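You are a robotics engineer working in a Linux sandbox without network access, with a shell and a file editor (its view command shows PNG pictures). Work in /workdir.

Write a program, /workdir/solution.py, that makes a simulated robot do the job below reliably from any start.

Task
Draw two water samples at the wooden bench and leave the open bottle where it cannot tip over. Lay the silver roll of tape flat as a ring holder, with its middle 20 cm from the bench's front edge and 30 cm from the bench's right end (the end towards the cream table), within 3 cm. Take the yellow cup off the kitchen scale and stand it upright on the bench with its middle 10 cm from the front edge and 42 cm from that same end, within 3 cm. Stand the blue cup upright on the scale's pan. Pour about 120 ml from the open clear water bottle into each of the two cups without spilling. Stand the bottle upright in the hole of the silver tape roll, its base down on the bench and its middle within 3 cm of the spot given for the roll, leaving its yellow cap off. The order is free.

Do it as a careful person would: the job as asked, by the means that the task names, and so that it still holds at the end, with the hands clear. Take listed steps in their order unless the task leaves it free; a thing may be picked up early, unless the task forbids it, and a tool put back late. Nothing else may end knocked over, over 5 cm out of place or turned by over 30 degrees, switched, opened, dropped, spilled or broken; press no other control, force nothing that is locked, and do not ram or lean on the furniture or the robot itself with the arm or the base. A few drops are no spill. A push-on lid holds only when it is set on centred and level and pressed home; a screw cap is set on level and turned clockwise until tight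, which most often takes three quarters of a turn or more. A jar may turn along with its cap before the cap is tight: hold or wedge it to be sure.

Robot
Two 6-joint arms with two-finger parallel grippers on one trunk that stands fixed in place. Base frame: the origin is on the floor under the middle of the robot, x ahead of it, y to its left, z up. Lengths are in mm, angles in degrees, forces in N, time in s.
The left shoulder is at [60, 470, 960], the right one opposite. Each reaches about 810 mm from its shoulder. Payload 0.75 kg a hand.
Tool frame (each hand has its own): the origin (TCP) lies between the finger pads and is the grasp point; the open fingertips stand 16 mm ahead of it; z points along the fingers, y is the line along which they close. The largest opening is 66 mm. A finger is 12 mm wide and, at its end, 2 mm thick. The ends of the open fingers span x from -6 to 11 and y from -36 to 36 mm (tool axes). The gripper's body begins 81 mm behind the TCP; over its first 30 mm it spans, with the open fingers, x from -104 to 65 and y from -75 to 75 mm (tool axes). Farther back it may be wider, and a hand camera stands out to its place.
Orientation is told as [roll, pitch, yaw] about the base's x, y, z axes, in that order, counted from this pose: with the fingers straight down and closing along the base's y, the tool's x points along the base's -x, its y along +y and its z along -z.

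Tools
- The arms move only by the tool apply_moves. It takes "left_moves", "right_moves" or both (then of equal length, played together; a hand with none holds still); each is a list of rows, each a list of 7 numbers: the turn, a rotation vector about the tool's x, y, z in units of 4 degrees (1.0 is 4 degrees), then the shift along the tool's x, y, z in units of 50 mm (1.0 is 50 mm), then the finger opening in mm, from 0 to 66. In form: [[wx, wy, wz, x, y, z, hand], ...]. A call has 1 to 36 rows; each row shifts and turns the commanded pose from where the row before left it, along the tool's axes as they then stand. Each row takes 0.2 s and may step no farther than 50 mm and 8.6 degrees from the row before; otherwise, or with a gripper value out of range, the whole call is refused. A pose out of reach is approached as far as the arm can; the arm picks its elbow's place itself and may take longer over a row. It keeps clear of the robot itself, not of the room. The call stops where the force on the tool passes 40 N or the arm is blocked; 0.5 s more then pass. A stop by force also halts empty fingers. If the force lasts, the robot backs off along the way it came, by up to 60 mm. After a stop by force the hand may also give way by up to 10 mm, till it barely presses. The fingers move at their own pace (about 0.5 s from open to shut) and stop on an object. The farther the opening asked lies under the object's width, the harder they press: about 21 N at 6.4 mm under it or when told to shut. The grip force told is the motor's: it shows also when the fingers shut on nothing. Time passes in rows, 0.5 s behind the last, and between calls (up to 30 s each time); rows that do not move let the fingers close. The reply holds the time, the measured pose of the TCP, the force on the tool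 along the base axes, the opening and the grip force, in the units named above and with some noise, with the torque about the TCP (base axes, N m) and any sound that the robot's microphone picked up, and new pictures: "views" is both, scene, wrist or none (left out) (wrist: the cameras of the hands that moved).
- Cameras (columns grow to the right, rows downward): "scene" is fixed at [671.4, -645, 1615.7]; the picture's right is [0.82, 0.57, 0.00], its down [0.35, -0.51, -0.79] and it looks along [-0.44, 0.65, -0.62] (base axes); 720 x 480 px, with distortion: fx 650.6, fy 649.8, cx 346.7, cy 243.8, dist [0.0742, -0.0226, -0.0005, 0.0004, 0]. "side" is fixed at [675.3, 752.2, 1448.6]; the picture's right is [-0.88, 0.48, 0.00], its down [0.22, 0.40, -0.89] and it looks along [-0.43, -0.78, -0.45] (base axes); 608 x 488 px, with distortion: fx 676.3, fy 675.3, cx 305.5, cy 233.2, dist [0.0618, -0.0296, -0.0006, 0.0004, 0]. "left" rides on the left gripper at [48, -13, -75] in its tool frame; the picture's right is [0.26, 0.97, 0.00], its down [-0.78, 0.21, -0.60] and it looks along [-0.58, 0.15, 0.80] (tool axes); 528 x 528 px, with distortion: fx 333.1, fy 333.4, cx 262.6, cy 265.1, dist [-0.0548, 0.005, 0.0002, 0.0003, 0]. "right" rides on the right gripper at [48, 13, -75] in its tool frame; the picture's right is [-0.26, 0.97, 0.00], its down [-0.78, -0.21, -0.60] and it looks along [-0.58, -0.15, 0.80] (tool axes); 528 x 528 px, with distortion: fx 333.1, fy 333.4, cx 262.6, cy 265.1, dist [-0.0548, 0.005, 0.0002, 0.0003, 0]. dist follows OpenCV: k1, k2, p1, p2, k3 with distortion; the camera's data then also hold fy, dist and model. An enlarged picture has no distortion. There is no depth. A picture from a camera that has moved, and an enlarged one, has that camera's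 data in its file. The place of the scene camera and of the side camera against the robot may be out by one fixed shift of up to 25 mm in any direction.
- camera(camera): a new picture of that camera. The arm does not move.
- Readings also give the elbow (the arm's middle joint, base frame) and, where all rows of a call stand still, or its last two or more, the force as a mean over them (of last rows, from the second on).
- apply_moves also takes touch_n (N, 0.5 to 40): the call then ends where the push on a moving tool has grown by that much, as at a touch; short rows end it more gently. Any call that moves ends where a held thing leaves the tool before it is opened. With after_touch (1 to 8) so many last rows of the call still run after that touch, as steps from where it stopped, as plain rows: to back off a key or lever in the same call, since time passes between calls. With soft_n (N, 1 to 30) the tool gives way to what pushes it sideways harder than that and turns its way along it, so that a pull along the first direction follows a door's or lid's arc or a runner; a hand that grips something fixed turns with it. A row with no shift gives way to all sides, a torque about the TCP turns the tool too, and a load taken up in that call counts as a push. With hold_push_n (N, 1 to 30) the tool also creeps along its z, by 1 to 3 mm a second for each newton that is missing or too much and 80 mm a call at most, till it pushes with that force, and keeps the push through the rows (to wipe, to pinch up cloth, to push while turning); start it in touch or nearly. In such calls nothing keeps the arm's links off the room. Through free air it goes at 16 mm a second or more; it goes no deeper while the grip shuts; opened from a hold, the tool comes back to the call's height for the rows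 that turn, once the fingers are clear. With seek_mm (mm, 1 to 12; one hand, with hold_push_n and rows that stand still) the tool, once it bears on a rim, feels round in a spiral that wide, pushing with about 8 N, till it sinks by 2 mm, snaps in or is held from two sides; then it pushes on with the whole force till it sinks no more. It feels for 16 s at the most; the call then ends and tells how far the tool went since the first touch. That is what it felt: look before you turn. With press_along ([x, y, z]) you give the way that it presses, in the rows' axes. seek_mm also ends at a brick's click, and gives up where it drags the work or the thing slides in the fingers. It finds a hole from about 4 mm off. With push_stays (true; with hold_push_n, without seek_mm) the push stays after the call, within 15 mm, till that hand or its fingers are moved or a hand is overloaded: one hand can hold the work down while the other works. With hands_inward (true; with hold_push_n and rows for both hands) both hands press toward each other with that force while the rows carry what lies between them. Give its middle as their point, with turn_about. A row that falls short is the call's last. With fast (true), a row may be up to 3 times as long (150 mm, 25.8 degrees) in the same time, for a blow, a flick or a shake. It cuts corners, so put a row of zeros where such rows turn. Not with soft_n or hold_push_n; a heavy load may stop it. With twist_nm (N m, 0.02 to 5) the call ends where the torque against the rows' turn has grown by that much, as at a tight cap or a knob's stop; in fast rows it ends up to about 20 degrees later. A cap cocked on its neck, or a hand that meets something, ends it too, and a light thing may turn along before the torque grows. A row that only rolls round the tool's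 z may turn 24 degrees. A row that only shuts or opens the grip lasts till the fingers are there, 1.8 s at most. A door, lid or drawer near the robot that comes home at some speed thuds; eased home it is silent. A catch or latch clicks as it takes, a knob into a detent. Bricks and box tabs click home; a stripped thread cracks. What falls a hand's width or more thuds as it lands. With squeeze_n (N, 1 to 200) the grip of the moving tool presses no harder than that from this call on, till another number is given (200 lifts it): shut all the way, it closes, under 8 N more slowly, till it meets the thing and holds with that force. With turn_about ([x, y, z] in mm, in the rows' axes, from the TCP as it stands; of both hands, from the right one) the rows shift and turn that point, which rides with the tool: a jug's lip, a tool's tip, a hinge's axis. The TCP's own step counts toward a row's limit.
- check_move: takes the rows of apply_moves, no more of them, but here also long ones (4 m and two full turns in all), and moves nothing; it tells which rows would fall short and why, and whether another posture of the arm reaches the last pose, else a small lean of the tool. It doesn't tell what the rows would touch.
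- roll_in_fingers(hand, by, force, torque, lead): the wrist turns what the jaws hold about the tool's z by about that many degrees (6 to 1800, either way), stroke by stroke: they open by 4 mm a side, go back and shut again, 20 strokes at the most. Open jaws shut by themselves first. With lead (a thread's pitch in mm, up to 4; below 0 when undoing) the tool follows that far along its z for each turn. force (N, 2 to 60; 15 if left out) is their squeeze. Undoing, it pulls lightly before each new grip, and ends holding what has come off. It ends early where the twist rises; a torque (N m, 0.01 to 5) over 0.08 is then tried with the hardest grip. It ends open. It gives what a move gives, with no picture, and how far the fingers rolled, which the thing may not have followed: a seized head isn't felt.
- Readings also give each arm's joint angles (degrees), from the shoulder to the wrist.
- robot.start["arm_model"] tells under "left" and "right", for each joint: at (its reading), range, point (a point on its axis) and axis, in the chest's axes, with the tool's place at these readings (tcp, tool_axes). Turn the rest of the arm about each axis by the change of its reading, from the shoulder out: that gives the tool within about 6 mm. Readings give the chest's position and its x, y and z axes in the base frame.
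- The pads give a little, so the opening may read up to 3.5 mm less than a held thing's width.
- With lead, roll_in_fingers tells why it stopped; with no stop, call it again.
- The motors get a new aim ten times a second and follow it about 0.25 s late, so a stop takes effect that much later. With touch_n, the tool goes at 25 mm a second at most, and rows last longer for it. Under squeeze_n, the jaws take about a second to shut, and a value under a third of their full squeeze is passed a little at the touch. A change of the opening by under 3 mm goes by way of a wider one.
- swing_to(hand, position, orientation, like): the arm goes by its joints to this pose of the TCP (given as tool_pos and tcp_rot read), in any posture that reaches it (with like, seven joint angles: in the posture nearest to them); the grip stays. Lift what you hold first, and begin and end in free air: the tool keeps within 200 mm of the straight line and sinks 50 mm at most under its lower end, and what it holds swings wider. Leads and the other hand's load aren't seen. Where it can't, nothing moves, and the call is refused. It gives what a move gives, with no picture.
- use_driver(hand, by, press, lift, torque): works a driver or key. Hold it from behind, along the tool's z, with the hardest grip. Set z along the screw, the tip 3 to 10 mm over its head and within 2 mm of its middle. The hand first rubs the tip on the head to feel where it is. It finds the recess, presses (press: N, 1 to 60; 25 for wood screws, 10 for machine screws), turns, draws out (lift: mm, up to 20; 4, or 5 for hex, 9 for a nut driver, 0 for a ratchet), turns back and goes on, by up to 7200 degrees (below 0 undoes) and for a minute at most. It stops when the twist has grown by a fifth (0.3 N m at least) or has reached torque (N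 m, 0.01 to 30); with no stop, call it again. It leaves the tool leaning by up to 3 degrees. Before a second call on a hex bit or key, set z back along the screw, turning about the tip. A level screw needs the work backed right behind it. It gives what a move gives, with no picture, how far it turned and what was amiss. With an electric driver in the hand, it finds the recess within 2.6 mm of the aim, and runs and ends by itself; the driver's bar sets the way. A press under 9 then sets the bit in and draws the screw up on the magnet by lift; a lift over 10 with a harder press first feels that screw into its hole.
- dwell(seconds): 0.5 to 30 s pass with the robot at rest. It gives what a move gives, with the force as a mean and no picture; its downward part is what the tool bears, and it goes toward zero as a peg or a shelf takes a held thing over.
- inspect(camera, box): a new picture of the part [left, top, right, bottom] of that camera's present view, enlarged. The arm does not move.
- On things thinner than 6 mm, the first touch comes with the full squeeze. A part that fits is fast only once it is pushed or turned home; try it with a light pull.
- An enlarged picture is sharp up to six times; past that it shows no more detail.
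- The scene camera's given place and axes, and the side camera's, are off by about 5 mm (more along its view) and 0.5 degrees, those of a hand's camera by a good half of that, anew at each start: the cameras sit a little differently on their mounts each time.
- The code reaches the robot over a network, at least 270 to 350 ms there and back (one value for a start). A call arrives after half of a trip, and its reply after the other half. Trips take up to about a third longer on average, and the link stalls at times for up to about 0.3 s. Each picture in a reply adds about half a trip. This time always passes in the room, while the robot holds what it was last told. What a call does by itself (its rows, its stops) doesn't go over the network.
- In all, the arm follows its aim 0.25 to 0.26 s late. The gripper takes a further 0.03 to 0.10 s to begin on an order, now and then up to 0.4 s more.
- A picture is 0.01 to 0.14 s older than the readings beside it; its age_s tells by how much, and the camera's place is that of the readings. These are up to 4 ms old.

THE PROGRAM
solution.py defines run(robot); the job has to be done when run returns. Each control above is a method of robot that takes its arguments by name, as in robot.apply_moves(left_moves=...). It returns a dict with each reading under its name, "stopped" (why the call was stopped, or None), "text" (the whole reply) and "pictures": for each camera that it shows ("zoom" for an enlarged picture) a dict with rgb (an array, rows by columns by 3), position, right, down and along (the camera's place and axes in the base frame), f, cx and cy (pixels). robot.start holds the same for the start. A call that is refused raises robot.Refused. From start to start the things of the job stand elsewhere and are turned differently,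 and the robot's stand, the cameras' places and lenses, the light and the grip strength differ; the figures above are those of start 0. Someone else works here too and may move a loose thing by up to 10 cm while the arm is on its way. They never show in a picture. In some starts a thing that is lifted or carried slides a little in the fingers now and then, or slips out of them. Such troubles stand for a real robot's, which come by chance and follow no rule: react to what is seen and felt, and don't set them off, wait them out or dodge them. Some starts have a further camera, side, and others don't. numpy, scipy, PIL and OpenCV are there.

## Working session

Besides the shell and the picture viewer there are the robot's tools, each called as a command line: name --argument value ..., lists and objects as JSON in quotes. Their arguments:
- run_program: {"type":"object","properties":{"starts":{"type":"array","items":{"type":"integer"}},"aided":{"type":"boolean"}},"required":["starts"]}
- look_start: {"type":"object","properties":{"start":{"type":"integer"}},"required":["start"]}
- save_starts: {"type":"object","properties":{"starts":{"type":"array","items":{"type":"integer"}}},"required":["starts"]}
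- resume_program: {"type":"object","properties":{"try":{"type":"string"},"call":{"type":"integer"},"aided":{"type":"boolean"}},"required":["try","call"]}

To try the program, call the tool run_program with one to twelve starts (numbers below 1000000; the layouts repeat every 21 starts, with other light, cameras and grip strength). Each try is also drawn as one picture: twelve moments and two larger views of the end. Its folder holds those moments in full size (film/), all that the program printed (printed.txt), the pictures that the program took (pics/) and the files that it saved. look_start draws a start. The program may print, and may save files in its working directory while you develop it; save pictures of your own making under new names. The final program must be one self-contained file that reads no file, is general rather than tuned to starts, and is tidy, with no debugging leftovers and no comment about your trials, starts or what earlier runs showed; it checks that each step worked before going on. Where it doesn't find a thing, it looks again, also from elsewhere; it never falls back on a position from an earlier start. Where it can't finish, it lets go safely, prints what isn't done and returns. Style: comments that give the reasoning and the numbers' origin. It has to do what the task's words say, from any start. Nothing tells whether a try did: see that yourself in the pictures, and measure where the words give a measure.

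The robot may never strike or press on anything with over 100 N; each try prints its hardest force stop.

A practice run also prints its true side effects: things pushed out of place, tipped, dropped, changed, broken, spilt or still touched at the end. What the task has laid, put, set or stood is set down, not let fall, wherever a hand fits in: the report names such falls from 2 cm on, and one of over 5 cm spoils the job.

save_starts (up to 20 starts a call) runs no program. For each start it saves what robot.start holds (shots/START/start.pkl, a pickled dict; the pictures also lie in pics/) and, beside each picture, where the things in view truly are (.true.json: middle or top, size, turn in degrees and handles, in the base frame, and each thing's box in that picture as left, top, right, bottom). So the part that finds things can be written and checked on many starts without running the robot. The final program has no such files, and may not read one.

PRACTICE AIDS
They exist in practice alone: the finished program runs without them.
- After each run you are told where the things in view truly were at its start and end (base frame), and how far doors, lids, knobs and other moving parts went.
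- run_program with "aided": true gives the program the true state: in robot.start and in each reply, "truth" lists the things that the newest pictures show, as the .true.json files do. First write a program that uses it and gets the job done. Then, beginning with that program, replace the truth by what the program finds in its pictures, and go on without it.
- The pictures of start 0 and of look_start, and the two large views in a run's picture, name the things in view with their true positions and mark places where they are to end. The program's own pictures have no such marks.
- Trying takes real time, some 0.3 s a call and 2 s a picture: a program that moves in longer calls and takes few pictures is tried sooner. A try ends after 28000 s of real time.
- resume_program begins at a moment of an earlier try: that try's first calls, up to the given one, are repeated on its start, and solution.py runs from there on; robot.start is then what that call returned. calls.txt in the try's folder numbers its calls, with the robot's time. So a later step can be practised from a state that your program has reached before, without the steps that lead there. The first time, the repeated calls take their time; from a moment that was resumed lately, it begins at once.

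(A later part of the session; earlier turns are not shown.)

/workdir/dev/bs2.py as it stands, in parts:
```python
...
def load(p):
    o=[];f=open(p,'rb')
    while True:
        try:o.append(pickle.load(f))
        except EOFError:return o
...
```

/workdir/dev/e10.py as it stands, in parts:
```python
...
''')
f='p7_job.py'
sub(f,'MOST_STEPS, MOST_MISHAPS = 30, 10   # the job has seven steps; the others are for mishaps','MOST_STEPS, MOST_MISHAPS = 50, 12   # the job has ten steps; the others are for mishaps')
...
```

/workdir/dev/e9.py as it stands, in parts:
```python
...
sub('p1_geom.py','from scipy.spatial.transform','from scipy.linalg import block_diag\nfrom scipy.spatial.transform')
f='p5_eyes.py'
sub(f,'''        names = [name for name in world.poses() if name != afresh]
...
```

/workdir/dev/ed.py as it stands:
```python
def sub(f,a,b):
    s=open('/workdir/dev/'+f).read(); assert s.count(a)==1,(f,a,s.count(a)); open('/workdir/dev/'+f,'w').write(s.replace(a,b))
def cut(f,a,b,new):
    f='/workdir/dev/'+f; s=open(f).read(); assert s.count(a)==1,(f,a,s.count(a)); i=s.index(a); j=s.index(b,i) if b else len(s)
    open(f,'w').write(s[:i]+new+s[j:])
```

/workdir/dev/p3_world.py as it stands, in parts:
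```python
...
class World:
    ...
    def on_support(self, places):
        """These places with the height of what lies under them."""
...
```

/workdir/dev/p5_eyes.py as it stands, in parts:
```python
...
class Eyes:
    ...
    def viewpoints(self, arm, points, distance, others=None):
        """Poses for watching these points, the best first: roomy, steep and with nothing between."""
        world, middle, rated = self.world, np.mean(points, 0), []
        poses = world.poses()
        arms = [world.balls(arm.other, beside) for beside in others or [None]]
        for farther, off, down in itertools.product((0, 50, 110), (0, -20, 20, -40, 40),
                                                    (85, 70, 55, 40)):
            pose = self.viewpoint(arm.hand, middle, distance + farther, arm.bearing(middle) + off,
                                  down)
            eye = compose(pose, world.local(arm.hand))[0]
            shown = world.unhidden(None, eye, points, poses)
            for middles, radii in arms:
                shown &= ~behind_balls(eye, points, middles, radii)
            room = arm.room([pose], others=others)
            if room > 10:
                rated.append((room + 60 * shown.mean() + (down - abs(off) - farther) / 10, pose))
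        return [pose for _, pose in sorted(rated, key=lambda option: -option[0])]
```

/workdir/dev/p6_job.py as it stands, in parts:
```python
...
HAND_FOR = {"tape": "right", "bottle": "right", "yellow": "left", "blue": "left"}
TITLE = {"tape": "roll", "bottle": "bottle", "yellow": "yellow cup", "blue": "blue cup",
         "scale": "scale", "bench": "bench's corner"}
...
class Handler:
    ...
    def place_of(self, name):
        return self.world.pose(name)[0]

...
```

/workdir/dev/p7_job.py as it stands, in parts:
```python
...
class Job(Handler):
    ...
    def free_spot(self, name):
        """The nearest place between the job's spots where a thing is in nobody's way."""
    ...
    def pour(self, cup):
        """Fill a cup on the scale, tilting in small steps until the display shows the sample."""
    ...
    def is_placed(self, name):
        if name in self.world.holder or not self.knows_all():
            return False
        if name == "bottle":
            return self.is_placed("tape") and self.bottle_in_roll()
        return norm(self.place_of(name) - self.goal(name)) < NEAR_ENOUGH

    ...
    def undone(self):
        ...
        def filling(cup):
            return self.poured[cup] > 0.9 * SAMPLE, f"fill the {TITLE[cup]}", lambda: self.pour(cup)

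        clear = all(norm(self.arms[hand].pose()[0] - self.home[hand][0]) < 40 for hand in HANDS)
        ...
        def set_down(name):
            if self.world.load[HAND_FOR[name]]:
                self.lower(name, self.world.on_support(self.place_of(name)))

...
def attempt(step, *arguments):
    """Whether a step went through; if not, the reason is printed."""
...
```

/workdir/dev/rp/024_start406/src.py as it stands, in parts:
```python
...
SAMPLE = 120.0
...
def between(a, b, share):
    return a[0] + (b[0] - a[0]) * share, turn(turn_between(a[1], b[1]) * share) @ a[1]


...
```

```bash
cd /workdir/dev; export OMP_NUM_THREADS=1 OPENBLAS_NUM_THREADS=1; python3 - <<'E'
from ed import sub, cut
sub('p7_job.py','''            return self.poured[cup] > 0.9 * SAMPLE, f"fill the {TITLE[cup]}", lambda: self.pour(cup)
''','''            full = self.poured[cup] > 0.9 * SAMPLE
            return full, f"fill the {TITLE[cup]}", lambda: self.pour(cup)
''')
sub('p5_eyes.py','''"""Poses for watching these points, the best first: roomy, steep and with nothing between."""''','''"""Poses for watching these points, the best first: roomy, steep, with nothing between."""''')
E
awk 'length>100{print FILENAME": "FNR": "length}' p[1-7]_*.py; sed -n 300,335p p7_job.py; python3 build.py; cat build.py; cat tail.py | head -120
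```

```text
p7_job.py: 312: 101

    def give_up(self):
        """Set down what the hands hold, and take them away. What can't be set down is kept."""
        def set_down(name):
            if self.world.load[HAND_FOR[name]]:
                self.lower(name, self.world.on_support(self.place_of(name)))

        for name in list(self.world.holder):
            if self.world.load[HAND_FOR[name]]:
                attempt(self.recover, HAND_FOR[name])
                if name == "bottle" and self.is_placed("tape"):
                    attempt(self.holster)
            if self.world.load[HAND_FOR[name]] and not attempt(self.put, name, self.free_spot(name)):
                attempt(set_down, name)
        for hand, arm in self.arms.items():
            if self.world.load[hand]:
                print(f"The {hand} hand still holds the {TITLE[self.engaged[hand]]}.")
            elif attempt(self.release, hand) or hand not in self.engaged:
                attempt(arm.travel, self.home[hand])
        self.look_over()


def attempt(step, *arguments):
    """Whether a step went through; if not, the reason is printed."""
    try:
        step(*arguments)
        return True
    except (Mishap, Trouble) as reason:
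        print(f"Stopped: {reason}.")
        return False


def run(robot):
    job = Job(robot)
    if not attempt(job.work):
        job.give_up()
2164 lines
#!/usr/bin/env python3
"""build.py [final | RUN UPTO]: writes ../solution.py"""
import sys,glob,os
os.chdir('/workdir/dev')
def source(): return ''.join(open(f).read().rstrip('\n')+'\n\n\n' for f in sorted(glob.glob('p[0-9]*_*.py'))).rstrip('\n')+'\n'
def dev(conf=''): return source()+open('tail.py').read().replace('#DBG',open('dbg.py').read()).replace('#DEVCONF',conf)
if __name__=='__main__':
    a=sys.argv[1:]
    if a==['final']: s=source()
    elif a==['noside']: s=dev('DEV.update(noside=True)')
    elif len(a)==2: s=dev(f"DEV.update(replay='/workdir/runs/{a[0]}/calls.pkl',upto={a[1]})")
    else: s=dev()
    compile(s,'solution.py','exec'); open('../solution.py','w').write(s); print(len(s.splitlines()),'lines')


# ======================= development only =======================
import pickle, time, sys, os, traceback
np.set_printoptions(precision=1, suppress=True, linewidth=200)
DEV = dict(replay=None, upto=0, draw=True)
#DEVCONF
def _pack(r):
    r = dict(r)
    r['pictures'] = {c: dict(d, rgb=cv2.imencode('.png', d['rgb'])[1].tobytes()) for c, d in (r.get('pictures') or {}).items()}
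    return r
def _unpack(r):
    r = dict(r)
    r['pictures'] = {c: dict(d, rgb=cv2.imdecode(np.frombuffer(d['rgb'], np.uint8), 1)) for c, d in r['pictures'].items()}
    return r
def load_log(path):
    out = []
    with open(path, 'rb') as f:
        while True:
            try: out.append(pickle.load(f))
            except EOFError: return out
class EndOfLog(BaseException): pass
class Rec:
    def __init__(self, robot, replay=None, upto=0, out='.'):
        self.real, self.n, self.out, self.t = robot, 0, out, 0
        self.old = load_log(replay)[:upto + 1] if replay else []
        self.Refused = robot.Refused if robot else type('Refused', (Exception,), {})
        self.start = _unpack(self.old[0][2]) if self.old else robot.start
        if DEV.get('noside'): self.start = dict(self.start, pictures={c: d for c, d in self.start['pictures'].items() if c != 'side'})
        self.file = open(out + '/calls.pkl', 'wb') if robot else None
        self.save('start', {}, self.start)
        self.txt = open(out + '/log.txt', 'w')
    def save(self, name, kw, r):
        if self.file: pickle.dump((name, kw, _pack(r) if isinstance(r, dict) else r), self.file); self.file.flush()
    def __getattr__(self, name):
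        def call(**kw):
            if self.n + 1 < len(self.old):
                self.n += 1
                oname, okw, r = self.old[self.n]
                if oname != name or okw.get('camera') != kw.get('camera'):
                    say('REPLAY DIVERGES', oname, name); raise EndOfLog
                if isinstance(r, str): self.save(name, kw, r); raise self.Refused(r)
                r = _unpack(r)
            elif self.real is None: raise EndOfLog
            else:
                try: r = getattr(self.real, name)(**kw)
                except self.Refused as e:
                    self.n += 1; self.save(name, kw, str(e)); say('REFUSED', name, e); raise
                self.n += 1
            self.save(name, kw, r)
            self.t = r.get('time_s', self.t)
            for h in HANDS:
                if h + '_ft_force' in r: FORCE[h] = norm(np.array(r[h + '_ft_force']))
            if r.get('stopped'): say('STOPPED', r['stopped'])
            if r.get('sound') or 'icrophone' in r.get('text', '') or 'ound' in r.get('text', ''):
                say('TEXT', [l for l in r['text'].splitlines() if 'ound' in l or 'icrophone' in l])
            return r
        return call
REC = None; FORCE = {}
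def say(*a): print(f'{REC.n:3d} {REC.t:5.0f}s', *a, file=REC.txt, flush=True)
def brief(v):
    if isinstance(v, Arm): return v.hand
    if isinstance(v, Picture): return v.camera
    if isinstance(v, tuple) and len(v) == 2 and isinstance(v[1], np.ndarray) and v[1].shape == (3, 3):
        z = v[1][:, 2]; return f'{np.round(v[0])}y{heading(z):.0f}d{-math.degrees(math.asin(np.clip(z[2],-1,1))):.0f}'
    if isinstance(v, (list, tuple)): return '[' + ','.join(map(brief, v[:6])) + ']'
    if isinstance(v, (float, np.floating)): return f'{v:.2f}'
    return str(v)
def spy(cls, name, after=None, before=False):
    f = getattr(cls, name, None)
    if f is None: return
    def g(self, *a, **k):
        if before: say('>>', name, *map(brief, a))
        r = f(self, *a, **k)
        if after: after(self, r, *a, **k)
        return r
    setattr(cls, name, g)
#DBG
def _fit(w, r, pictures, names=None, *a):
    held = ' '.join(f'{n}@{w.local(n)[0]} foot{w.pose(n)[0]} lean{lean(w.pose(n)[1]):.1f}' for n in w.holder if n in r[0])
    one = f'{names[0]}={w.pose(names[0])[0]}' if names and len(names) == 1 and names[0] != 'fingers' else ''
    say('  fit', brief(pictures), 'seen', ','.join(r[0]), *(['MISSED', r[1]] if r[1] else []), one, held)
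    if DEV['draw']:
        os.makedirs(REC.out + '/ov', exist_ok=True)
        for p in pictures: cv2.imwrite(f'{REC.out}/ov/{p.n:03d}_{p.camera}.jpg', overlay(w, p), [1, 85])
def _err(a, pose):
    p, R = a.pose(); return f'err{(p - pose[0]) @ R} {norm(turn_between(R, pose[1])):.1f}deg q{a.world.joints[a.hand].round().astype(int)} F{FORCE.get(a.hand, 0):.0f}'
spy(World, 'picture', lambda w, r, *a: setattr(r, 'n', REC.n))
spy(World, 'fit', _fit)
TALLIES = []
spy(World, 'solve', lambda w, r, *a: TALLIES.append(r[2]))
def _tal(t): return ','.join(f'{n[:2]}{a:.0f}/{b:.0f}' for n, (a, b) in t.items() if b)
_realign = World.realign
def realign(w, hand, pictures, names, witnesses):
    TALLIES.clear(); s0 = w.state; p0 = w.tool(hand)[0]
    r = _realign(w, hand, pictures, names, witnesses)
    say('  check', hand, brief(pictures), ' -> '.join(map(_tal, TALLIES)), '' if r else 'BAD', '' if norm(w.tool(hand)[0] - p0) < 0.01 else f'REALIGNED {w.tool(hand)[0] - p0}')
    return r
World.realign = realign
_slide = World.let_slide
def let_slide(w, name, picture):
    TALLIES.clear(); r = _slide(w, name, picture)
    say('  seat', name, ' '.join(f'{t[name][0]:.0f}' for t in TALLIES), f'of {TALLIES[0][name][1]:.0f}', '' if r else 'UNSEATED'); return r
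World.let_slide = let_slide
spy(World, 'search', lambda w, r, name, *a, **k: say('  search', name, brief(r[0]), brief(r[1][0])))
spy(Arm, 'move', lambda a, r, *p, **k: say('  move', a.hand, brief(p[-1]), _err(a, p[-1])))
spy(Arm, 'roll', lambda a, r, by, sp: say('  roll', round(by,2), 'q', a.world.joints[a.hand], a.pose()[0]))
spy(Arm, 'swing', lambda a, r, p: say('  swing', a.hand, brief(p), _err(a, p)))
spy(Arm, 'grip', lambda a, r, o: say('  grip', a.hand, o, '->', a.world.opening[a.hand]))
for _n in ('put', 'straddle', 'reach_round_bottle', 'pour', 'lower', 'release', 'holster', 'recover', 'withdraw', 'give_up'): spy(Job, _n, before=True)
for _n in ('plan_pinch', 'plan_pour', 'best_yaw', 'route', 'weigh'): spy(Job, _n, (lambda n: lambda j, r, *a, **k: say(' ', n, '->', brief(r)))(_n))
spy(Mishap, '__init__', lambda m, r, h, words: say('MISHAP', h, words))
spy(Job, '__init__', lambda j, r, *a: globals().update(JOB=j))
_run = run
def run(robot, out='.'):
    global REC
    REC = Rec(robot, DEV['replay'], DEV['upto'], out)
    t0 = time.process_time()
    try: _run(REC)
    except EndOfLog: pass
```

```bash
cd /workdir/dev; cat p2_vision.py
```

```text
# ---------------------------------------------------------------------------------------------
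# Pictures and outlines
# ---------------------------------------------------------------------------------------------
# Every camera's colours are scaled so that the bench's wood comes out as this; the colour
# limits in likeness() lie between the wood's colour and each thing's after that scaling.
WOOD = np.array([205.0, 175.0, 135.0])

# Edges of one open finger in the tool's axes (the other is its mirror image), fitted to the
# hand cameras' pictures: across the tip, along the inner face and along the outer ridge.
FINGER_EDGES = np.array([[(5.4, 33.0, 16.8), (1.9, 32.9, 16.7)],
                         [(-3.4, 33.5, 10.4), (-21.4, 38.4, -40.2)],
                         [(9.4, 37.0, 12.6), (16.3, 50.8, -21.2)]])


def likeness(colour, rgb):
    """How much pixels look like a named colour, from 0 to 1."""
    r, g, b = rgb[..., 0], rgb[..., 1], rgb[..., 2]

    def over(p, q):
        return (p - q) / (p + q + 12)   # the 12 keeps the grain of dark pixels from counting

    light = (r + g + b) / 3
    if colour == "blue":
        return ramp(over(b, r), 0.12, 0.30)
    if colour == "yellow":
        return ramp(over(np.minimum(r, g), b), 0.27, 0.47) * ramp(over(r, g), -0.02, 0.03)
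    if colour == "ring":                # thin, so its yellow is blurred with what lies behind
        return ramp(over(np.minimum(r, g), b), 0.10, 0.55) * ramp(over(r, g), -0.02, 0.03)
    if colour == "green":
        return ramp(over(g, r), -0.02, 0.20) * ramp(over(g, b), 0.0, 0.08)
    if colour == "deep green":
        return ramp(over(g, r), 0.05, 0.13) * ramp(over(g, b), 0.0, 0.08)
    if colour == "display":
        return ramp(over(g, r), 0.0, 0.035) * ramp(over(g, b), 0.02, 0.05) * ramp(light, 70, 100)
    if colour == "silver":
        return ramp(over(r, b), 0.15, 0.09) * ramp(over(r, b), -0.2, -0.1) * ramp(light, 55, 85)
    if colour == "wood":                # glare can bleach it, but what lies around it is dark
        return ramp(over(r, b), -0.10, 0.12) * ramp(light, 75, 115)
    return ramp(np.maximum(r, b), 125, 75) * ramp(abs(over(r, b)), 0.3, 0.2)    # black


class Picture:
    """A picture with its lens and colour balance; the camera's pose is the World's business."""

    def __init__(self, camera, data, balance):
        self.camera = camera
        self.focal = np.array([data["f"], data.get("fy", data["f"])])
        self.centre = np.array([data["cx"], data["cy"]])
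        self.dist = np.array(data.get("dist", np.zeros(5)), float)
        self.size = np.array(data["rgb"].shape[1::-1])
        self.rgb = cv2.GaussianBlur(data["rgb"] * np.float32(balance), (0, 0), 0.7)
        self.maps = {}

    def project(self, eye, points):
        local = (points - eye[0]) @ eye[1]
        flat = np.clip(local[..., :2] / np.maximum(local[..., 2:], 1), -3, 3)
        x, y = flat[..., 0], flat[..., 1]
        k1, k2, p1, p2, k3 = self.dist
        r2 = np.minimum(x * x + y * y, 2)   # the lens model folds back far outside the picture
        bulge = 1 + r2 * (k1 + r2 * (k2 + r2 * k3))
        return self.centre + self.focal * np.stack(
            [x * bulge + 2 * p1 * x * y + p2 * (r2 + 2 * x * x),
             y * bulge + p1 * (r2 + 2 * y * y) + 2 * p2 * x * y], -1)

    def contains(self, pixels, margin=4):
        return ((pixels > margin) & (pixels < self.size - 1 - margin)).all(-1)

    def sample(self, pixels, image=None):
        image = self.rgb if image is None else image
        grid = np.ascontiguousarray(pixels, np.float32).reshape(-1, pixels.shape[-2], 2)
        values = cv2.remap(image, grid, None, cv2.INTER_LINEAR, borderMode=cv2.BORDER_REPLICATE)
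        return values.reshape(pixels.shape[:-1] + image.shape[2:])

    def agreement(self, mark, pixels, normals, reach):
        """How well a mark fits at these pixels when it may be up to reach pixels off (0 to 1)."""
        key = mark.colour, round(reach)
        if key not in self.maps:
            self.maps[key] = cv2.GaussianBlur(likeness(mark.colour, self.rgb), (0, 0), key[1] / 2)

        def value(steps):
            return self.sample(pixels + steps * reach * normals, self.maps[key])

        if mark.is_line:
            fit = np.clip(4 * (value(0) - np.maximum(value(1.7), value(-1.7))), -0.3, 1)
        else:
            fit = value(-1) - value(1)
        return fit * self.contains(pixels)

    def trace(self, mark, pixels, normals, reach):
        """Seek a mark along its normals: how many of them out it lies, and where it was found."""
        steps = np.arange(-reach - 5, reach + 5.1, 0.5)
        rows = np.arange(len(pixels))[:, None]
        line = pixels[:, None] + normals[:, None] * steps[:, None]
        across = (normals[:, ::-1] * [1, -1])[:, None]
        profile = sum(self.sample(line + k * across) for k in (-1, 0, 1)) / 3
        peak = norm(np.roll(profile, -1, 1) - np.roll(profile, 1, 1))
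        # Where glare washes the colour out, any edge will do, except for the black robot's.
        black = likeness("black", profile) * (not mark.close)
        response = (0.45 * ramp(peak, 0, 9) + peak / 1000) * (
            np.maximum(np.roll(black, 5, 1), np.roll(black, -5, 1)) < 0.7)
        if mark.is_line:
            peak = likeness(mark.colour, profile)
            response = 2.5 * (peak - np.maximum(np.roll(peak, 9, 1), np.roll(peak, -9, 1)))
        elif mark.colour:
            like = likeness(mark.colour, profile)
            step = sum(np.roll(like, k, 1) - np.roll(like, -k, 1) for k in (1, 3, 5)) / 3
            response = step if mark.close else np.maximum(response * (step > -0.1), step)
        nearness = np.where(abs(steps) <= reach, 1 - 0.4 * (steps / reach) ** 2, 0)
        best = ((response + 0.01) * nearness).argmax(1)[:, None].clip(10, len(steps) - 11)
        found = response[rows, best][:, 0] > 0.4
        # The colour tells which edge it is; the steepest change tells exactly where it lies.
        window = np.arange(-4, 5)
        best += window[(peak[rows, best + window] * (1 - window ** 2 / 50)).argmax(1)][:, None]
        weight = peak[rows, best + window]
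        weight = np.maximum(weight - 0.6 * weight.max(1, keepdims=True), 0) + 1e-9
        offsets = (weight * steps[best + window]).sum(1) / weight.sum(1)
        return offsets, found & self.contains(pixels + normals * offsets[:, None])


class Mark:
    """Points on a stretch of outline, each with a point further along and one on the inside.

    An edge has the colour on its inside only; a line is a thin stripe of the colour.
    slack is how far, in mm, the real outline may be from this simple shape. A close mark is so
    near the camera that its colour is sure and that the fingers can only be behind it.
    """

    def __init__(self, colour, points, onward, inside, is_line=False, slack=0.3, valid=True,
                 close=False):
        self.colour, self.is_line, self.slack, self.close = colour, is_line, slack, close
        self.points, self.onward, self.inside = points, onward, inside
        self.valid = np.broadcast_to(valid, points.shape[:-1])

    def seen_from(self, picture, eye):
        """The points' pixels and their outward normals."""
        pixels = picture.project(eye, self.points)
        normals = unit(picture.project(eye, self.onward) - pixels)[..., ::-1] * [1, -1]
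        outward = ((pixels - picture.project(eye, self.inside)) * normals).sum(-1)
        return pixels, normals * np.where(outward < 0, -1, 1)[..., None]


def round_outline(name, pose, eye, pinched):
    """The marks of a cup, the roll or the bottle; pose[0] may hold many places at once.

    pinched tells that the eye is on the hand that holds the thing.
    """
    foot, axis = pose[0][..., None, :], pose[1][:, 2]
    height = (eye - foot) @ axis
    away = eye - foot - height[..., None] * axis
    toward = unit(away)
    aside = np.cross(axis, toward)
    spread = np.linspace(-0.92, 0.92, 16)

    def at(angle, r, h):
        """A point of the thing; angle is in radians from the side that faces the camera."""
        angle, r, h = (np.asarray(v, float)[..., None] for v in (angle, r, h))
        return foot + r * (np.cos(angle) * toward + np.sin(angle) * aside) + h * axis

    def arc(colour, angle, r, h, inside, **more):
        return Mark(colour, at(angle, r, h), at(angle + 0.02, r, h), inside, **more)

    def flanks(colour, r0, h0, r1, h1, close=False):
        slope = (r1 - r0) / (h1 - h0)
        graze = np.arccos(np.clip((r0 + slope * (height - h0)) / (norm(away) + 1e-6), -1, 1))
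        angle = graze * np.repeat([-1, 1], 8)
        h = np.tile(np.linspace(h0 + 3, h1 - 5, 8), 2)
        r = r0 + slope * (h - h0)
        return graze, Mark(colour, at(angle, r, h), at(angle, r + slope, h + 1), at(0, 0, h),
                           valid=graze > 0.5, close=close)  # it is out of sight from overhead

    if name == "bottle":
        # From close by, the label's far side shows through the water as a paler band along its
        # foot. From afar, a white date stamp blurs into that edge.
        close = norm(away).max() < 100
        graze, sides = flanks(None, BOTTLE_R, LABEL_FOOT, BOTTLE_R, LABEL_TOP, close)
        near = 0.9 * graze * spread
        side_on = norm(away) - BOTTLE_R > 0.4 * abs(height - LABEL_TOP)  # end-on, the label fades
        return [sides,
                arc("deep green" if close else "green", near, BOTTLE_R, LABEL_FOOT,
                    at(near, BOTTLE_R, LABEL_TOP), slack=0.3 if close else 1.0, valid=side_on,
                    close=close),
                arc("green", near, BOTTLE_R, LABEL_TOP, foot, is_line=True, valid=side_on),
                arc("ring", 1.6 * spread, RING_R, RING_H, foot, is_line=True, slack=0.6)]
    colour, r0, h0, r1, h1 = (("silver", TAPE_R, 0, TAPE_R, TAPE_H) if name == "tape" else
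                              (name, CUP_FOOT_R, 1.4, CUP_RIM_R, CUP_H))
    graze, sides = flanks(colour, r0, h0, r1, h1)
    near, far = graze * spread, np.pi + (np.pi - graze) * spread
    middle = at(0, 0, h1 / 2)
    marks = [sides,
             arc(colour, np.where(height > h0, near, far), r0, h0, middle, slack=0.7,
                 valid=graze > 0.5),
             arc(colour, np.where(height > h1, far, near), r1, h1, middle,
                 valid=not pinched or name == "tape")]  # a finger hides a cup's far rim
    if name == "tape":
        circle = np.linspace(0, 2 * np.pi, 24, endpoint=False)
        marks.append(arc(colour, circle, TAPE_CORE_R, TAPE_H, at(circle, TAPE_R, TAPE_H)))
    else:   # from close by, little shows of a cup but the near rim against its dark inside
        marks.append(arc(None, graze * np.linspace(-0.9, 0.9, 24), CUP_INNER_R, CUP_H, middle,
                         slack=0.7, valid=(graze > 0.5) & (height > h1)
                         & (np.hypot(norm(away), height - h1) < 110)))
    return marks


def straight_mark(colour, pose, edges, count, inward, slack=0.3):
    """A mark along straight edges given in a pose's axes; inward leads to each edge's inside."""
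    edges = np.asarray(edges, float)
    along = (edges[:, 1] - edges[:, 0])[:, None]
    points = edges[:, :1] + along * np.linspace(0, 1, count)[:, None]
    return Mark(colour, *(pose[0][..., None, :] + p.reshape(-1, 3) @ pose[1].T for p in (
        points, points + 0.3 * unit(along), points + np.asarray(inward)[:, None])), slack=slack)


def scale_outline(pose):
    def frame(colour, middle, half, corner, count, slack):
        (x, y), (a, b) = middle, half
        edges = [[(x + s * a, y + t * (b - corner), SCALE_H) for t in (-1, 1)] for s in (-1, 1)]
        edges += [[(x + t * (a - corner), y + s * b, SCALE_H) for t in (-1, 1)] for s in (-1, 1)]
        inward = [(3, 0, 0), (-3, 0, 0), (0, 3, 0), (0, -3, 0)]
        return straight_mark(colour, pose, edges, count, inward, slack)

    spokes = np.array([level(a) for a in range(0, 360, 30)])
    rim = np.r_[TARE_MIDDLE, SCALE_H + 1.5] + TARE_R * spokes
    button = straight_mark("black", pose, np.stack([rim, rim + np.cross(UP, spokes)], 1), 1,
                           -3 * spokes, 0.8)
    return [frame("silver", (0, 0), SCALE_HALF, 22, 6, 3.0), button,
            frame("display", DISPLAY_MIDDLE, DISPLAY_HALF, 4, 6, 0.3)]


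def bench_outline(pose, eye):
    """The front edge and the right end, from their corner on.

    From beside the bench its wooden side hides where the top ends, so an edge counts only
    for a camera that is above the top.
    """
    local = (eye - pose[0].reshape(-1, 3).min(0)) @ pose[1]
    edges = [([(0, 20, 0), (0, 760, 0)], (5, 0, 0)), ([(20, 0, 0), (420, 0, 0)], (0, 5, 0))]
    return [straight_mark("wood", pose, [edge], 30, [inward], 2.5)
            for (edge, inward), within in zip(edges, local) if within > 5]


def finger_outline(pose, opening):
    edges = FINGER_EDGES + [0, (opening - 66) / 2, 0]
    inward = np.array([(0, 0, -3), (3, 1, 0), (-3, 0, 0)])
    return [straight_mark("black", pose, edges * flip, 9, inward * flip, 0.1)
            for flip in ([1, 1, 1], [1, -1, 1])]


def behind(eye, points, pose, solid):
    """Which points a thing hides from an eye."""
    start, ray = (eye - pose[0]) @ pose[1], (points - eye) @ pose[1] + 1e-9
    a, b = (ray[..., :2] ** 2).sum(-1), ray[..., :2] @ start[:2]
    hidden = np.zeros(points.shape[:-1], bool)
    for radius, bottom, top in solid:
        square = b * b - a * (start[:2] @ start[:2] - (radius + 1.5) ** 2)
        root = np.sqrt(np.maximum(square, 0))
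        ends = (bottom - start[2]) / ray[..., 2], (top - start[2]) / ray[..., 2]
        enter = np.maximum(np.maximum((-b - root) / a, np.minimum(*ends)), 0)
        leave = np.minimum(np.minimum((-b + root) / a, np.maximum(*ends)), 1)
        hidden |= (square > 0) & (enter < leave)
    return hidden


def behind_balls(eye, points, middles, radii):
    """Which points an arm hides from an eye."""
    rays, offsets = points - eye, middles - eye
    share = np.clip(rays @ offsets.T / (rays ** 2).sum(1)[:, None], 0, 1)
    return (norm(share[..., None] * rays[:, None] - offsets) < radii).any(1)


# The display's digits 0 to 9, each in a cell 0.8 of its height wide, as averaged from pictures.
DIGITS = """
..###+.. ..+##... ..####+. ..####+. ....##+. .######. ..+###.. +######+ .+####+. ..###+..
.##++##. .####... .##++##. .##++##. ...+##+. .##++++. .+##+##. +++++##+ .##++##. .##++##.
.#+..##. +#.##... +#+..+#+ +++..+#+ ..+#+#+. .##..... .##..++. .....##. +#+..+#+ +#+..##.
+#+..+#+ ...##... .....##+ .....##. ..#++#+. .#++++.. +#+.+... ....+#.. .##..##. +#+..+#+
+#+..+#+ ...##... ....+#+. ...###+. .+#.+#+. +######. +#####+. ...+#+.. .+####+. +##..##+
+#+..+#+ ...##... ...###.. ...+##+. +#+.+#+. .++..##+ +##..##+ ...##... .##++##. .######+
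+#+..+#+ ...##... ..##+... .....+#+ ##+++##+ .....+#+ +#+..+#+ ..+#+... +#+..+#+ ..++++#+
.##..##. ...##... .##+.... +#+..+#+ #######+ +++..+#+ .##..+#+ ..+#+... +#+..+#+ .++..##.
.+#++#+. .++##++. +##+++++ .##++##+ ....+#+. .##++##. .+#++##. ..##.... +##++##+ .##++#+.
..+##+.. +######+ +######+ .+####+. ....+#+. .+###+.. ..+###+. ..##.... .+####+. ..###+..
"""


def read_display(picture, eye, scale):
    """The grams that the scale shows; None unless every digit is clear.

    The text is centred, so the number of digits fixes where each one stands: in units of their
    height they are 0.787 apart, and their middle is 0.152 up and 0.628 left of the display's.
    """
    def pattern(cells):
        return unit(cells - cells.mean(-1, keepdims=True))

    cells = DIGITS.split()
    digits = pattern(np.array([[".+#".index(c) for c in "".join(cells[d::10])] for d in range(10)]))
    shifts = np.array(list(itertools.product(np.arange(-1.2, 1.3, 0.3), repeat=2)))
    grid = np.stack(np.meshgrid(0.475 - np.arange(20) / 20, 0.375 - np.arange(16) / 20,
                                indexing="ij"), -1)
    for count, height in ((3, 14.1), (2, 15.3), (1, 15.3)):
        middles = np.array([(0.152, 0.628 + 0.787 * ((count - 1) / 2 - i)) for i in range(count)])
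        flat = (DISPLAY_MIDDLE + shifts[:, None, None, None]
                + height * (middles[:, None, None] + grid))
        points = scale[0] + SCALE_H * UP + flat @ scale[1][:, :2].T
        grey = picture.sample(picture.project(eye, points)).mean(-1)
        ink = -grey.reshape(-1, count, 10, 2, 8, 2).mean((3, 5)).reshape(-1, count, 80)
        match = pattern(ink) @ digits.T
        match = match[match.max(2).sum(1).argmax()]
        worst = match.max(1).min()  # the right digit gives 0.9, a wrong count of digits 0.2
        if worst > 0.55:
            return int("".join(map(str, match.argmax(1)))) if worst > 0.78 else None
    return None
```

```bash
cd /workdir/dev; export OMP_NUM_THREADS=1 OPENBLAS_NUM_THREADS=1; python3 - <<'E'
from ed import sub, cut
cut('p7_job.py','''        def set_down(name):''','''        for hand, arm in self.arms.items():
            if self.world.load[hand]:''','''        def bears(name):
            return self.world.load[HAND_FOR[name]] > 0

        for name in filter(bears, list(self.world.holder)):
            attempt(self.recover, HAND_FOR[name])
            if name == "bottle" and self.is_placed("tape"):
                attempt(self.holster)
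            if bears(name):
                attempt(self.put, name, self.free_spot(name))
            if bears(name):
                attempt(self.lower, name, self.world.on_support(self.place_of(name)))
''')
E
sed -n 298,325p p7_job.py; awk 'length>100{print FILENAME": "FNR": "length}' p[1-7]_*.py; python3 build.py
```

```text
                print(f"Going back a step: {mishap}.")
        raise Trouble("there were too many mishaps")

    def give_up(self):
        """Set down what the hands hold, and take them away. What can't be set down is kept."""
        def bears(name):
            return self.world.load[HAND_FOR[name]] > 0

        for name in filter(bears, list(self.world.holder)):
            attempt(self.recover, HAND_FOR[name])
            if name == "bottle" and self.is_placed("tape"):
                attempt(self.holster)
            if bears(name):
                attempt(self.put, name, self.free_spot(name))
            if bears(name):
                attempt(self.lower, name, self.world.on_support(self.place_of(name)))
        for hand, arm in self.arms.items():
            if self.world.load[hand]:
                print(f"The {hand} hand still holds the {TITLE[self.engaged[hand]]}.")
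            elif attempt(self.release, hand) or hand not in self.engaged:
                attempt(arm.travel, self.home[hand])
        self.look_over()


def attempt(step, *arguments):
    """Whether a step went through; if not, the reason is printed."""
    try:
        step(*arguments)
2164 lines
```

run_program --starts '[412,413,414,415,416,417,418,419,420,421,422,423]'

```text
start 412: the program ran to its end; ended at 589 s after 275 calls; force stops 0; side effects: none; picture: runs/025_start412/film.png
truly, at the start (base frame, mm): duct tape middle [330.0, -192.0, 924.0], turned -151.0 degrees; side bench top top [573.0, 250.0, 900.0], turned -90.0 degrees; plastic cup middle [448.0, 70.0, 968.0], turned -90.0 degrees; plastic cup middle [287.0, 30.0, 950.0], turned 4.0 degrees; kitchen scale pan top [468.0, 70.0, 918.0], turned -90.0 degrees; full water bottle middle [501.0, -71.0, 1006.0], turned -82.0 degrees; force gauge power button middle [313.0, 391.0, 942.0], slid to -0.0 (shut 0.0, open 2.0); force gauge anvil middle [406.0, 373.0, 961.0], slid to -0.0 (shut 0.0, open 12.0); force gauge zero button middle [317.0, 341.0, 942.0], slid to -0.0 (shut 0.0, open 2.0); force gauge middle [370.0, 370.0, 924.0], turned -86.0 degrees; microfibre cloth middle [391.0, 699.0, 903.0]; bolt middle [540.0, 310.0, 909.0], turned -80.0 degrees; rechargeable cell middle [371.0, 195.0, 905.0], turned -86.0 degrees; rechargeable cell middle [416.0, 195.0, 905.0], turned -97.0 degrees; sponge middle [620.0, 409.0, 916.0]; lid middle [300.0, 150.0, 906.0], turned -90.0 degrees
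truly, at the end (base frame, mm): duct tape middle [452.0, -203.0, 924.0], turned -179.0 degrees; side bench top top [573.0, 250.0, 900.0], turned -90.0 degrees; plastic cup middle [349.0, -78.0, 950.0], turned -96.0 degrees; plastic cup middle [470.0, 68.0, 968.0], turned 31.0 degrees; kitchen scale pan top [468.0, 70.0, 918.0], turned -90.0 degrees; full water bottle middle [452.0, -205.0, 1006.0], turned -86.0 degrees; force gauge power button middle [313.0, 391.0, 942.0], slid to -0.0 (shut 0.0, open 2.0); force gauge anvil middle [406.0, 373.0, 961.0], slid to -0.0 (shut 0.0, open 12.0); force gauge zero button middle [317.0, 341.0, 942.0], slid to -0.0 (shut 0.0, open 2.0); force gauge middle [370.0, 370.0, 924.0], turned -86.0 degrees; microfibre cloth middle [391.0, 699.0, 903.0]; bolt middle [540.0, 310.0, 909.0], turned -80.0 degrees; rechargeable cell middle [371.0, 195.0, 905.0], turned -86.0 degrees; rechargeable cell middle [416.0, 195.0, 905.0], turned -97.0 degrees; sponge middle [620.0, 409.0, 916.0]; lid middle [300.0, 150.0, 906.0], turned -90.0 degrees
truly, parts that move: force gauge power button slides from 0 (shut) to 2 (open) mm: -0 at the start, -0 to -0 on the way, -0 at the end; force gauge anvil slides from 0 (shut) to 12 (open) mm: -0 at the start, -0 to -0 on the way, -0 at the end; force gauge zero button slides from 0 (shut) to 2 (open) mm: -0 at the start, -0 to -0 on the way, -0 at the end; kitchen scale tare button slides from 0 (shut) to 2 (open) mm: -0 at the start, -0 to -0 on the way, -0 at the end; right side bench drawer slides from 0 (shut) to 415 (open) mm: 0 at the start, 0 to 0 on the way, 0 at the end; cell charger front contact spring slides from 0 (shut) to 5 (open) mm: -0 at the start, -0 to -0 on the way, -0 at the end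; cell charger back contact spring slides from 0 (shut) to 5 (open) mm: -0 at the start, -0 to -0 on the way, -0 at the end; spray bottle trigger turns from 0 (shut) to 20 (open) degrees: -0 at the start, -0 to -0 on the way, -0 at the end
Going back a step: the roll is not where it was.
Going back a step: the roll has slipped.
The yellow cup holds 121 ml.
The blue cup holds 122 ml.
The job is done.

start 413: the program ran to its end; ended at 583 s after 276 calls; force stops 0; side effects: none; picture: runs/025_start413/film.png
truly, at the start (base frame, mm): duct tape middle [325.0, -228.0, 924.0], turned 102.0 degrees; side bench top top [573.0, 250.0, 900.0], turned -90.0 degrees; plastic cup middle [448.0, 70.0, 968.0], turned -90.0 degrees; plastic cup middle [279.0, 32.0, 950.0], turned -104.0 degrees; kitchen scale pan top [468.0, 70.0, 918.0], turned -90.0 degrees; full water bottle middle [435.0, -81.0, 1006.0], turned -101.0 degrees; force gauge power button middle [313.0, 391.0, 942.0], slid to -0.0 (shut 0.0, open 2.0); force gauge anvil middle [406.0, 373.0, 961.0], slid to -0.0 (shut 0.0, open 12.0); force gauge zero button middle [317.0, 341.0, 942.0], slid to -0.0 (shut 0.0, open 2.0); force gauge middle [370.0, 370.0, 924.0], turned -86.0 degrees; microfibre cloth middle [391.0, 699.0, 903.0]; rechargeable cell middle [371.0, 195.0, 905.0], turned -86.0 degrees; bolt middle [540.0, 310.0, 909.0], turned -80.0 degrees; rechargeable cell middle [416.0, 195.0, 905.0], turned -97.0 degrees; lid middle [300.0, 150.0, 906.0], turned -90.0 degrees; sponge middle [620.0, 409.0, 916.0]
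truly, at the end (base frame, mm): duct tape middle [451.0, -200.0, 924.0], turned 101.0 degrees; side bench top top [573.0, 250.0, 900.0], turned -90.0 degrees; plastic cup middle [351.0, -81.0, 950.0], turned -103.0 degrees; plastic cup middle [470.0, 68.0, 968.0], turned -75.0 degrees; kitchen scale pan top [468.0, 70.0, 918.0], turned -90.0 degrees; full water bottle middle [452.0, -202.0, 1006.0], turned -110.0 degrees; force gauge power button middle [313.0, 391.0, 942.0], slid to -0.0 (shut 0.0, open 2.0); force gauge anvil middle [406.0, 373.0, 961.0], slid to -0.0 (shut 0.0, open 12.0); force gauge zero button middle [317.0, 341.0, 942.0], slid to -0.0 (shut 0.0, open 2.0); force gauge middle [370.0, 370.0, 924.0], turned -86.0 degrees; microfibre cloth middle [391.0, 699.0, 903.0]; bolt middle [540.0, 310.0, 909.0], turned -80.0 degrees; rechargeable cell middle [371.0, 195.0, 905.0], turned -86.0 degrees; rechargeable cell middle [416.0, 195.0, 905.0], turned -97.0 degrees; sponge middle [620.0, 409.0, 916.0]; lid middle [300.0, 150.0, 906.0], turned -90.0 degrees
truly, parts that move: force gauge power button slides from 0 (shut) to 2 (open) mm: -0 at the start, -0 to -0 on the way, -0 at the end; force gauge anvil slides from 0 (shut) to 12 (open) mm: -0 at the start, -0 to -0 on the way, -0 at the end; force gauge zero button slides from 0 (shut) to 2 (open) mm: -0 at the start, -0 to -0 on the way, -0 at the end; kitchen scale tare button slides from 0 (shut) to 2 (open) mm: -0 at the start, -0 to -0 on the way, -0 at the end; right side bench drawer slides from 0 (shut) to 415 (open) mm: 0 at the start, 0 to 0 on the way, 0 at the end; cell charger front contact spring slides from 0 (shut) to 5 (open) mm: -0 at the start, -0 to -0 on the way, -0 at the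 end; cell charger back contact spring slides from 0 (shut) to 5 (open) mm: -0 at the start, -0 to -0 on the way, -0 at the end; spray bottle trigger turns from 0 (shut) to 20 (open) degrees: -0 at the start, -0 to -0 on the way, -0 at the end
The yellow cup holds 127 ml.
The blue cup holds 119 ml.
The job is done.

start 414: the program ran to its end; ended at 584 s after 269 calls; force stops 0; side effects: none; picture: runs/025_start414/film.png
truly, at the start (base frame, mm): duct tape middle [393.0, -145.0, 924.0], turned 164.0 degrees; side bench top top [623.0, 300.0, 900.0], turned -90.0 degrees; plastic cup middle [498.0, 120.0, 968.0], turned -90.0 degrees; plastic cup middle [331.0, 119.0, 950.0], turned -9.0 degrees; kitchen scale pan top [518.0, 120.0, 918.0], turned -90.0 degrees; full water bottle middle [526.0, -24.0, 1006.0], turned 28.0 degrees; force gauge power button middle [363.0, 441.0, 942.0], slid to -0.0 (shut 0.0, open 2.0); force gauge zero button middle [367.0, 391.0, 942.0], slid to -0.0 (shut 0.0, open 2.0); force gauge anvil middle [456.0, 423.0, 961.0], slid to -0.0 (shut 0.0, open 12.0); force gauge middle [420.0, 420.0, 924.0], turned -86.0 degrees; rechargeable cell middle [421.0, 245.0, 905.0], turned -86.0 degrees; lid middle [350.0, 200.0, 906.0], turned -90.0 degrees; rechargeable cell middle [466.0, 245.0, 905.0], turned -97.0 degrees; bolt middle [590.0, 360.0, 909.0], turned -80.0 degrees; microfibre cloth middle [441.0, 749.0, 903.0]; nut middle [590.0, 295.0, 904.0], turned -30.0 degrees
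truly, at the end (base frame, mm): duct tape middle [500.0, -150.0, 924.0], turned 154.0 degrees; side bench top top [623.0, 300.0, 900.0], turned -90.0 degrees; plastic cup middle [402.0, -30.0, 950.0], turned -86.0 degrees; plastic cup middle [512.0, 117.0, 968.0], turned -5.0 degrees; kitchen scale pan top [518.0, 120.0, 918.0], turned -90.0 degrees; full water bottle middle [497.0, -149.0, 1006.0], turned 28.0 degrees; force gauge power button middle [363.0, 441.0, 942.0], slid to -0.0 (shut 0.0, open 2.0); force gauge zero button middle [367.0, 391.0, 942.0], slid to -0.0 (shut 0.0, open 2.0); force gauge anvil middle [456.0, 423.0, 961.0], slid to -0.0 (shut 0.0, open 12.0); force gauge middle [420.0, 420.0, 924.0], turned -86.0 degrees; rechargeable cell middle [421.0, 245.0, 905.0], turned -86.0 degrees; lid middle [350.0, 200.0, 906.0], turned -90.0 degrees; rechargeable cell middle [466.0, 245.0, 905.0], turned -97.0 degrees; bolt middle [590.0, 360.0, 909.0], turned -80.0 degrees; microfibre cloth middle [441.0, 749.0, 903.0]; nut middle [590.0, 295.0, 904.0], turned -30.0 degrees
truly, parts that move: force gauge power button slides from 0 (shut) to 2 (open) mm: -0 at the start, -0 to -0 on the way, -0 at the end; force gauge zero button slides from 0 (shut) to 2 (open) mm: -0 at the start, -0 to -0 on the way, -0 at the end; force gauge anvil slides from 0 (shut) to 12 (open) mm: -0 at the start, -0 to -0 on the way, -0 at the end; kitchen scale tare button slides from 0 (shut) to 2 (open) mm: -0 at the start, -0 to -0 on the way, -0 at the end; cell charger front contact spring slides from 0 (shut) to 5 (open) mm: -0 at the start, -0 to -0 on the way, -0 at the end; cell charger back contact spring slides from 0 (shut) to 5 (open) mm: -0 at the start, -0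 to -0 on the way, -0 at the end; spray bottle trigger turns from 0 (shut) to 20 (open) degrees: -0 at the start, -0 to -0 on the way, -0 at the end
The yellow cup holds 114 ml.
The blue cup holds 115 ml.
The job is done.

start 415: the program ran to its end; ended at 563 s after 261 calls; force stops 0; side effects: none; picture: runs/025_start415/film.png
truly, at the start (base frame, mm): duct tape middle [346.0, -149.0, 924.0], turned 85.0 degrees; plastic cup middle [498.0, 120.0, 968.0], turned -90.0 degrees; plastic cup middle [331.0, 119.0, 950.0], turned -78.0 degrees; kitchen scale pan top [518.0, 120.0, 918.0], turned -90.0 degrees; full water bottle middle [507.0, -33.0, 1006.0], turned -139.0 degrees; force gauge power button middle [363.0, 441.0, 942.0], slid to -0.0 (shut 0.0, open 2.0); force gauge zero button middle [367.0, 391.0, 942.0], slid to -0.0 (shut 0.0, open 2.0); force gauge anvil middle [456.0, 423.0, 961.0], slid to -0.0 (shut 0.0, open 12.0); force gauge middle [420.0, 420.0, 924.0], turned -86.0 degrees; rechargeable cell middle [421.0, 245.0, 905.0], turned -86.0 degrees; lid middle [350.0, 200.0, 906.0], turned -90.0 degrees; rechargeable cell middle [466.0, 245.0, 905.0], turned -97.0 degrees; bolt middle [590.0, 360.0, 909.0], turned -80.0 degrees; microfibre cloth middle [441.0, 749.0, 903.0]; bolt middle [635.0, 340.0, 909.0], turned 20.0 degrees; sponge middle [670.0, 459.0, 916.0]
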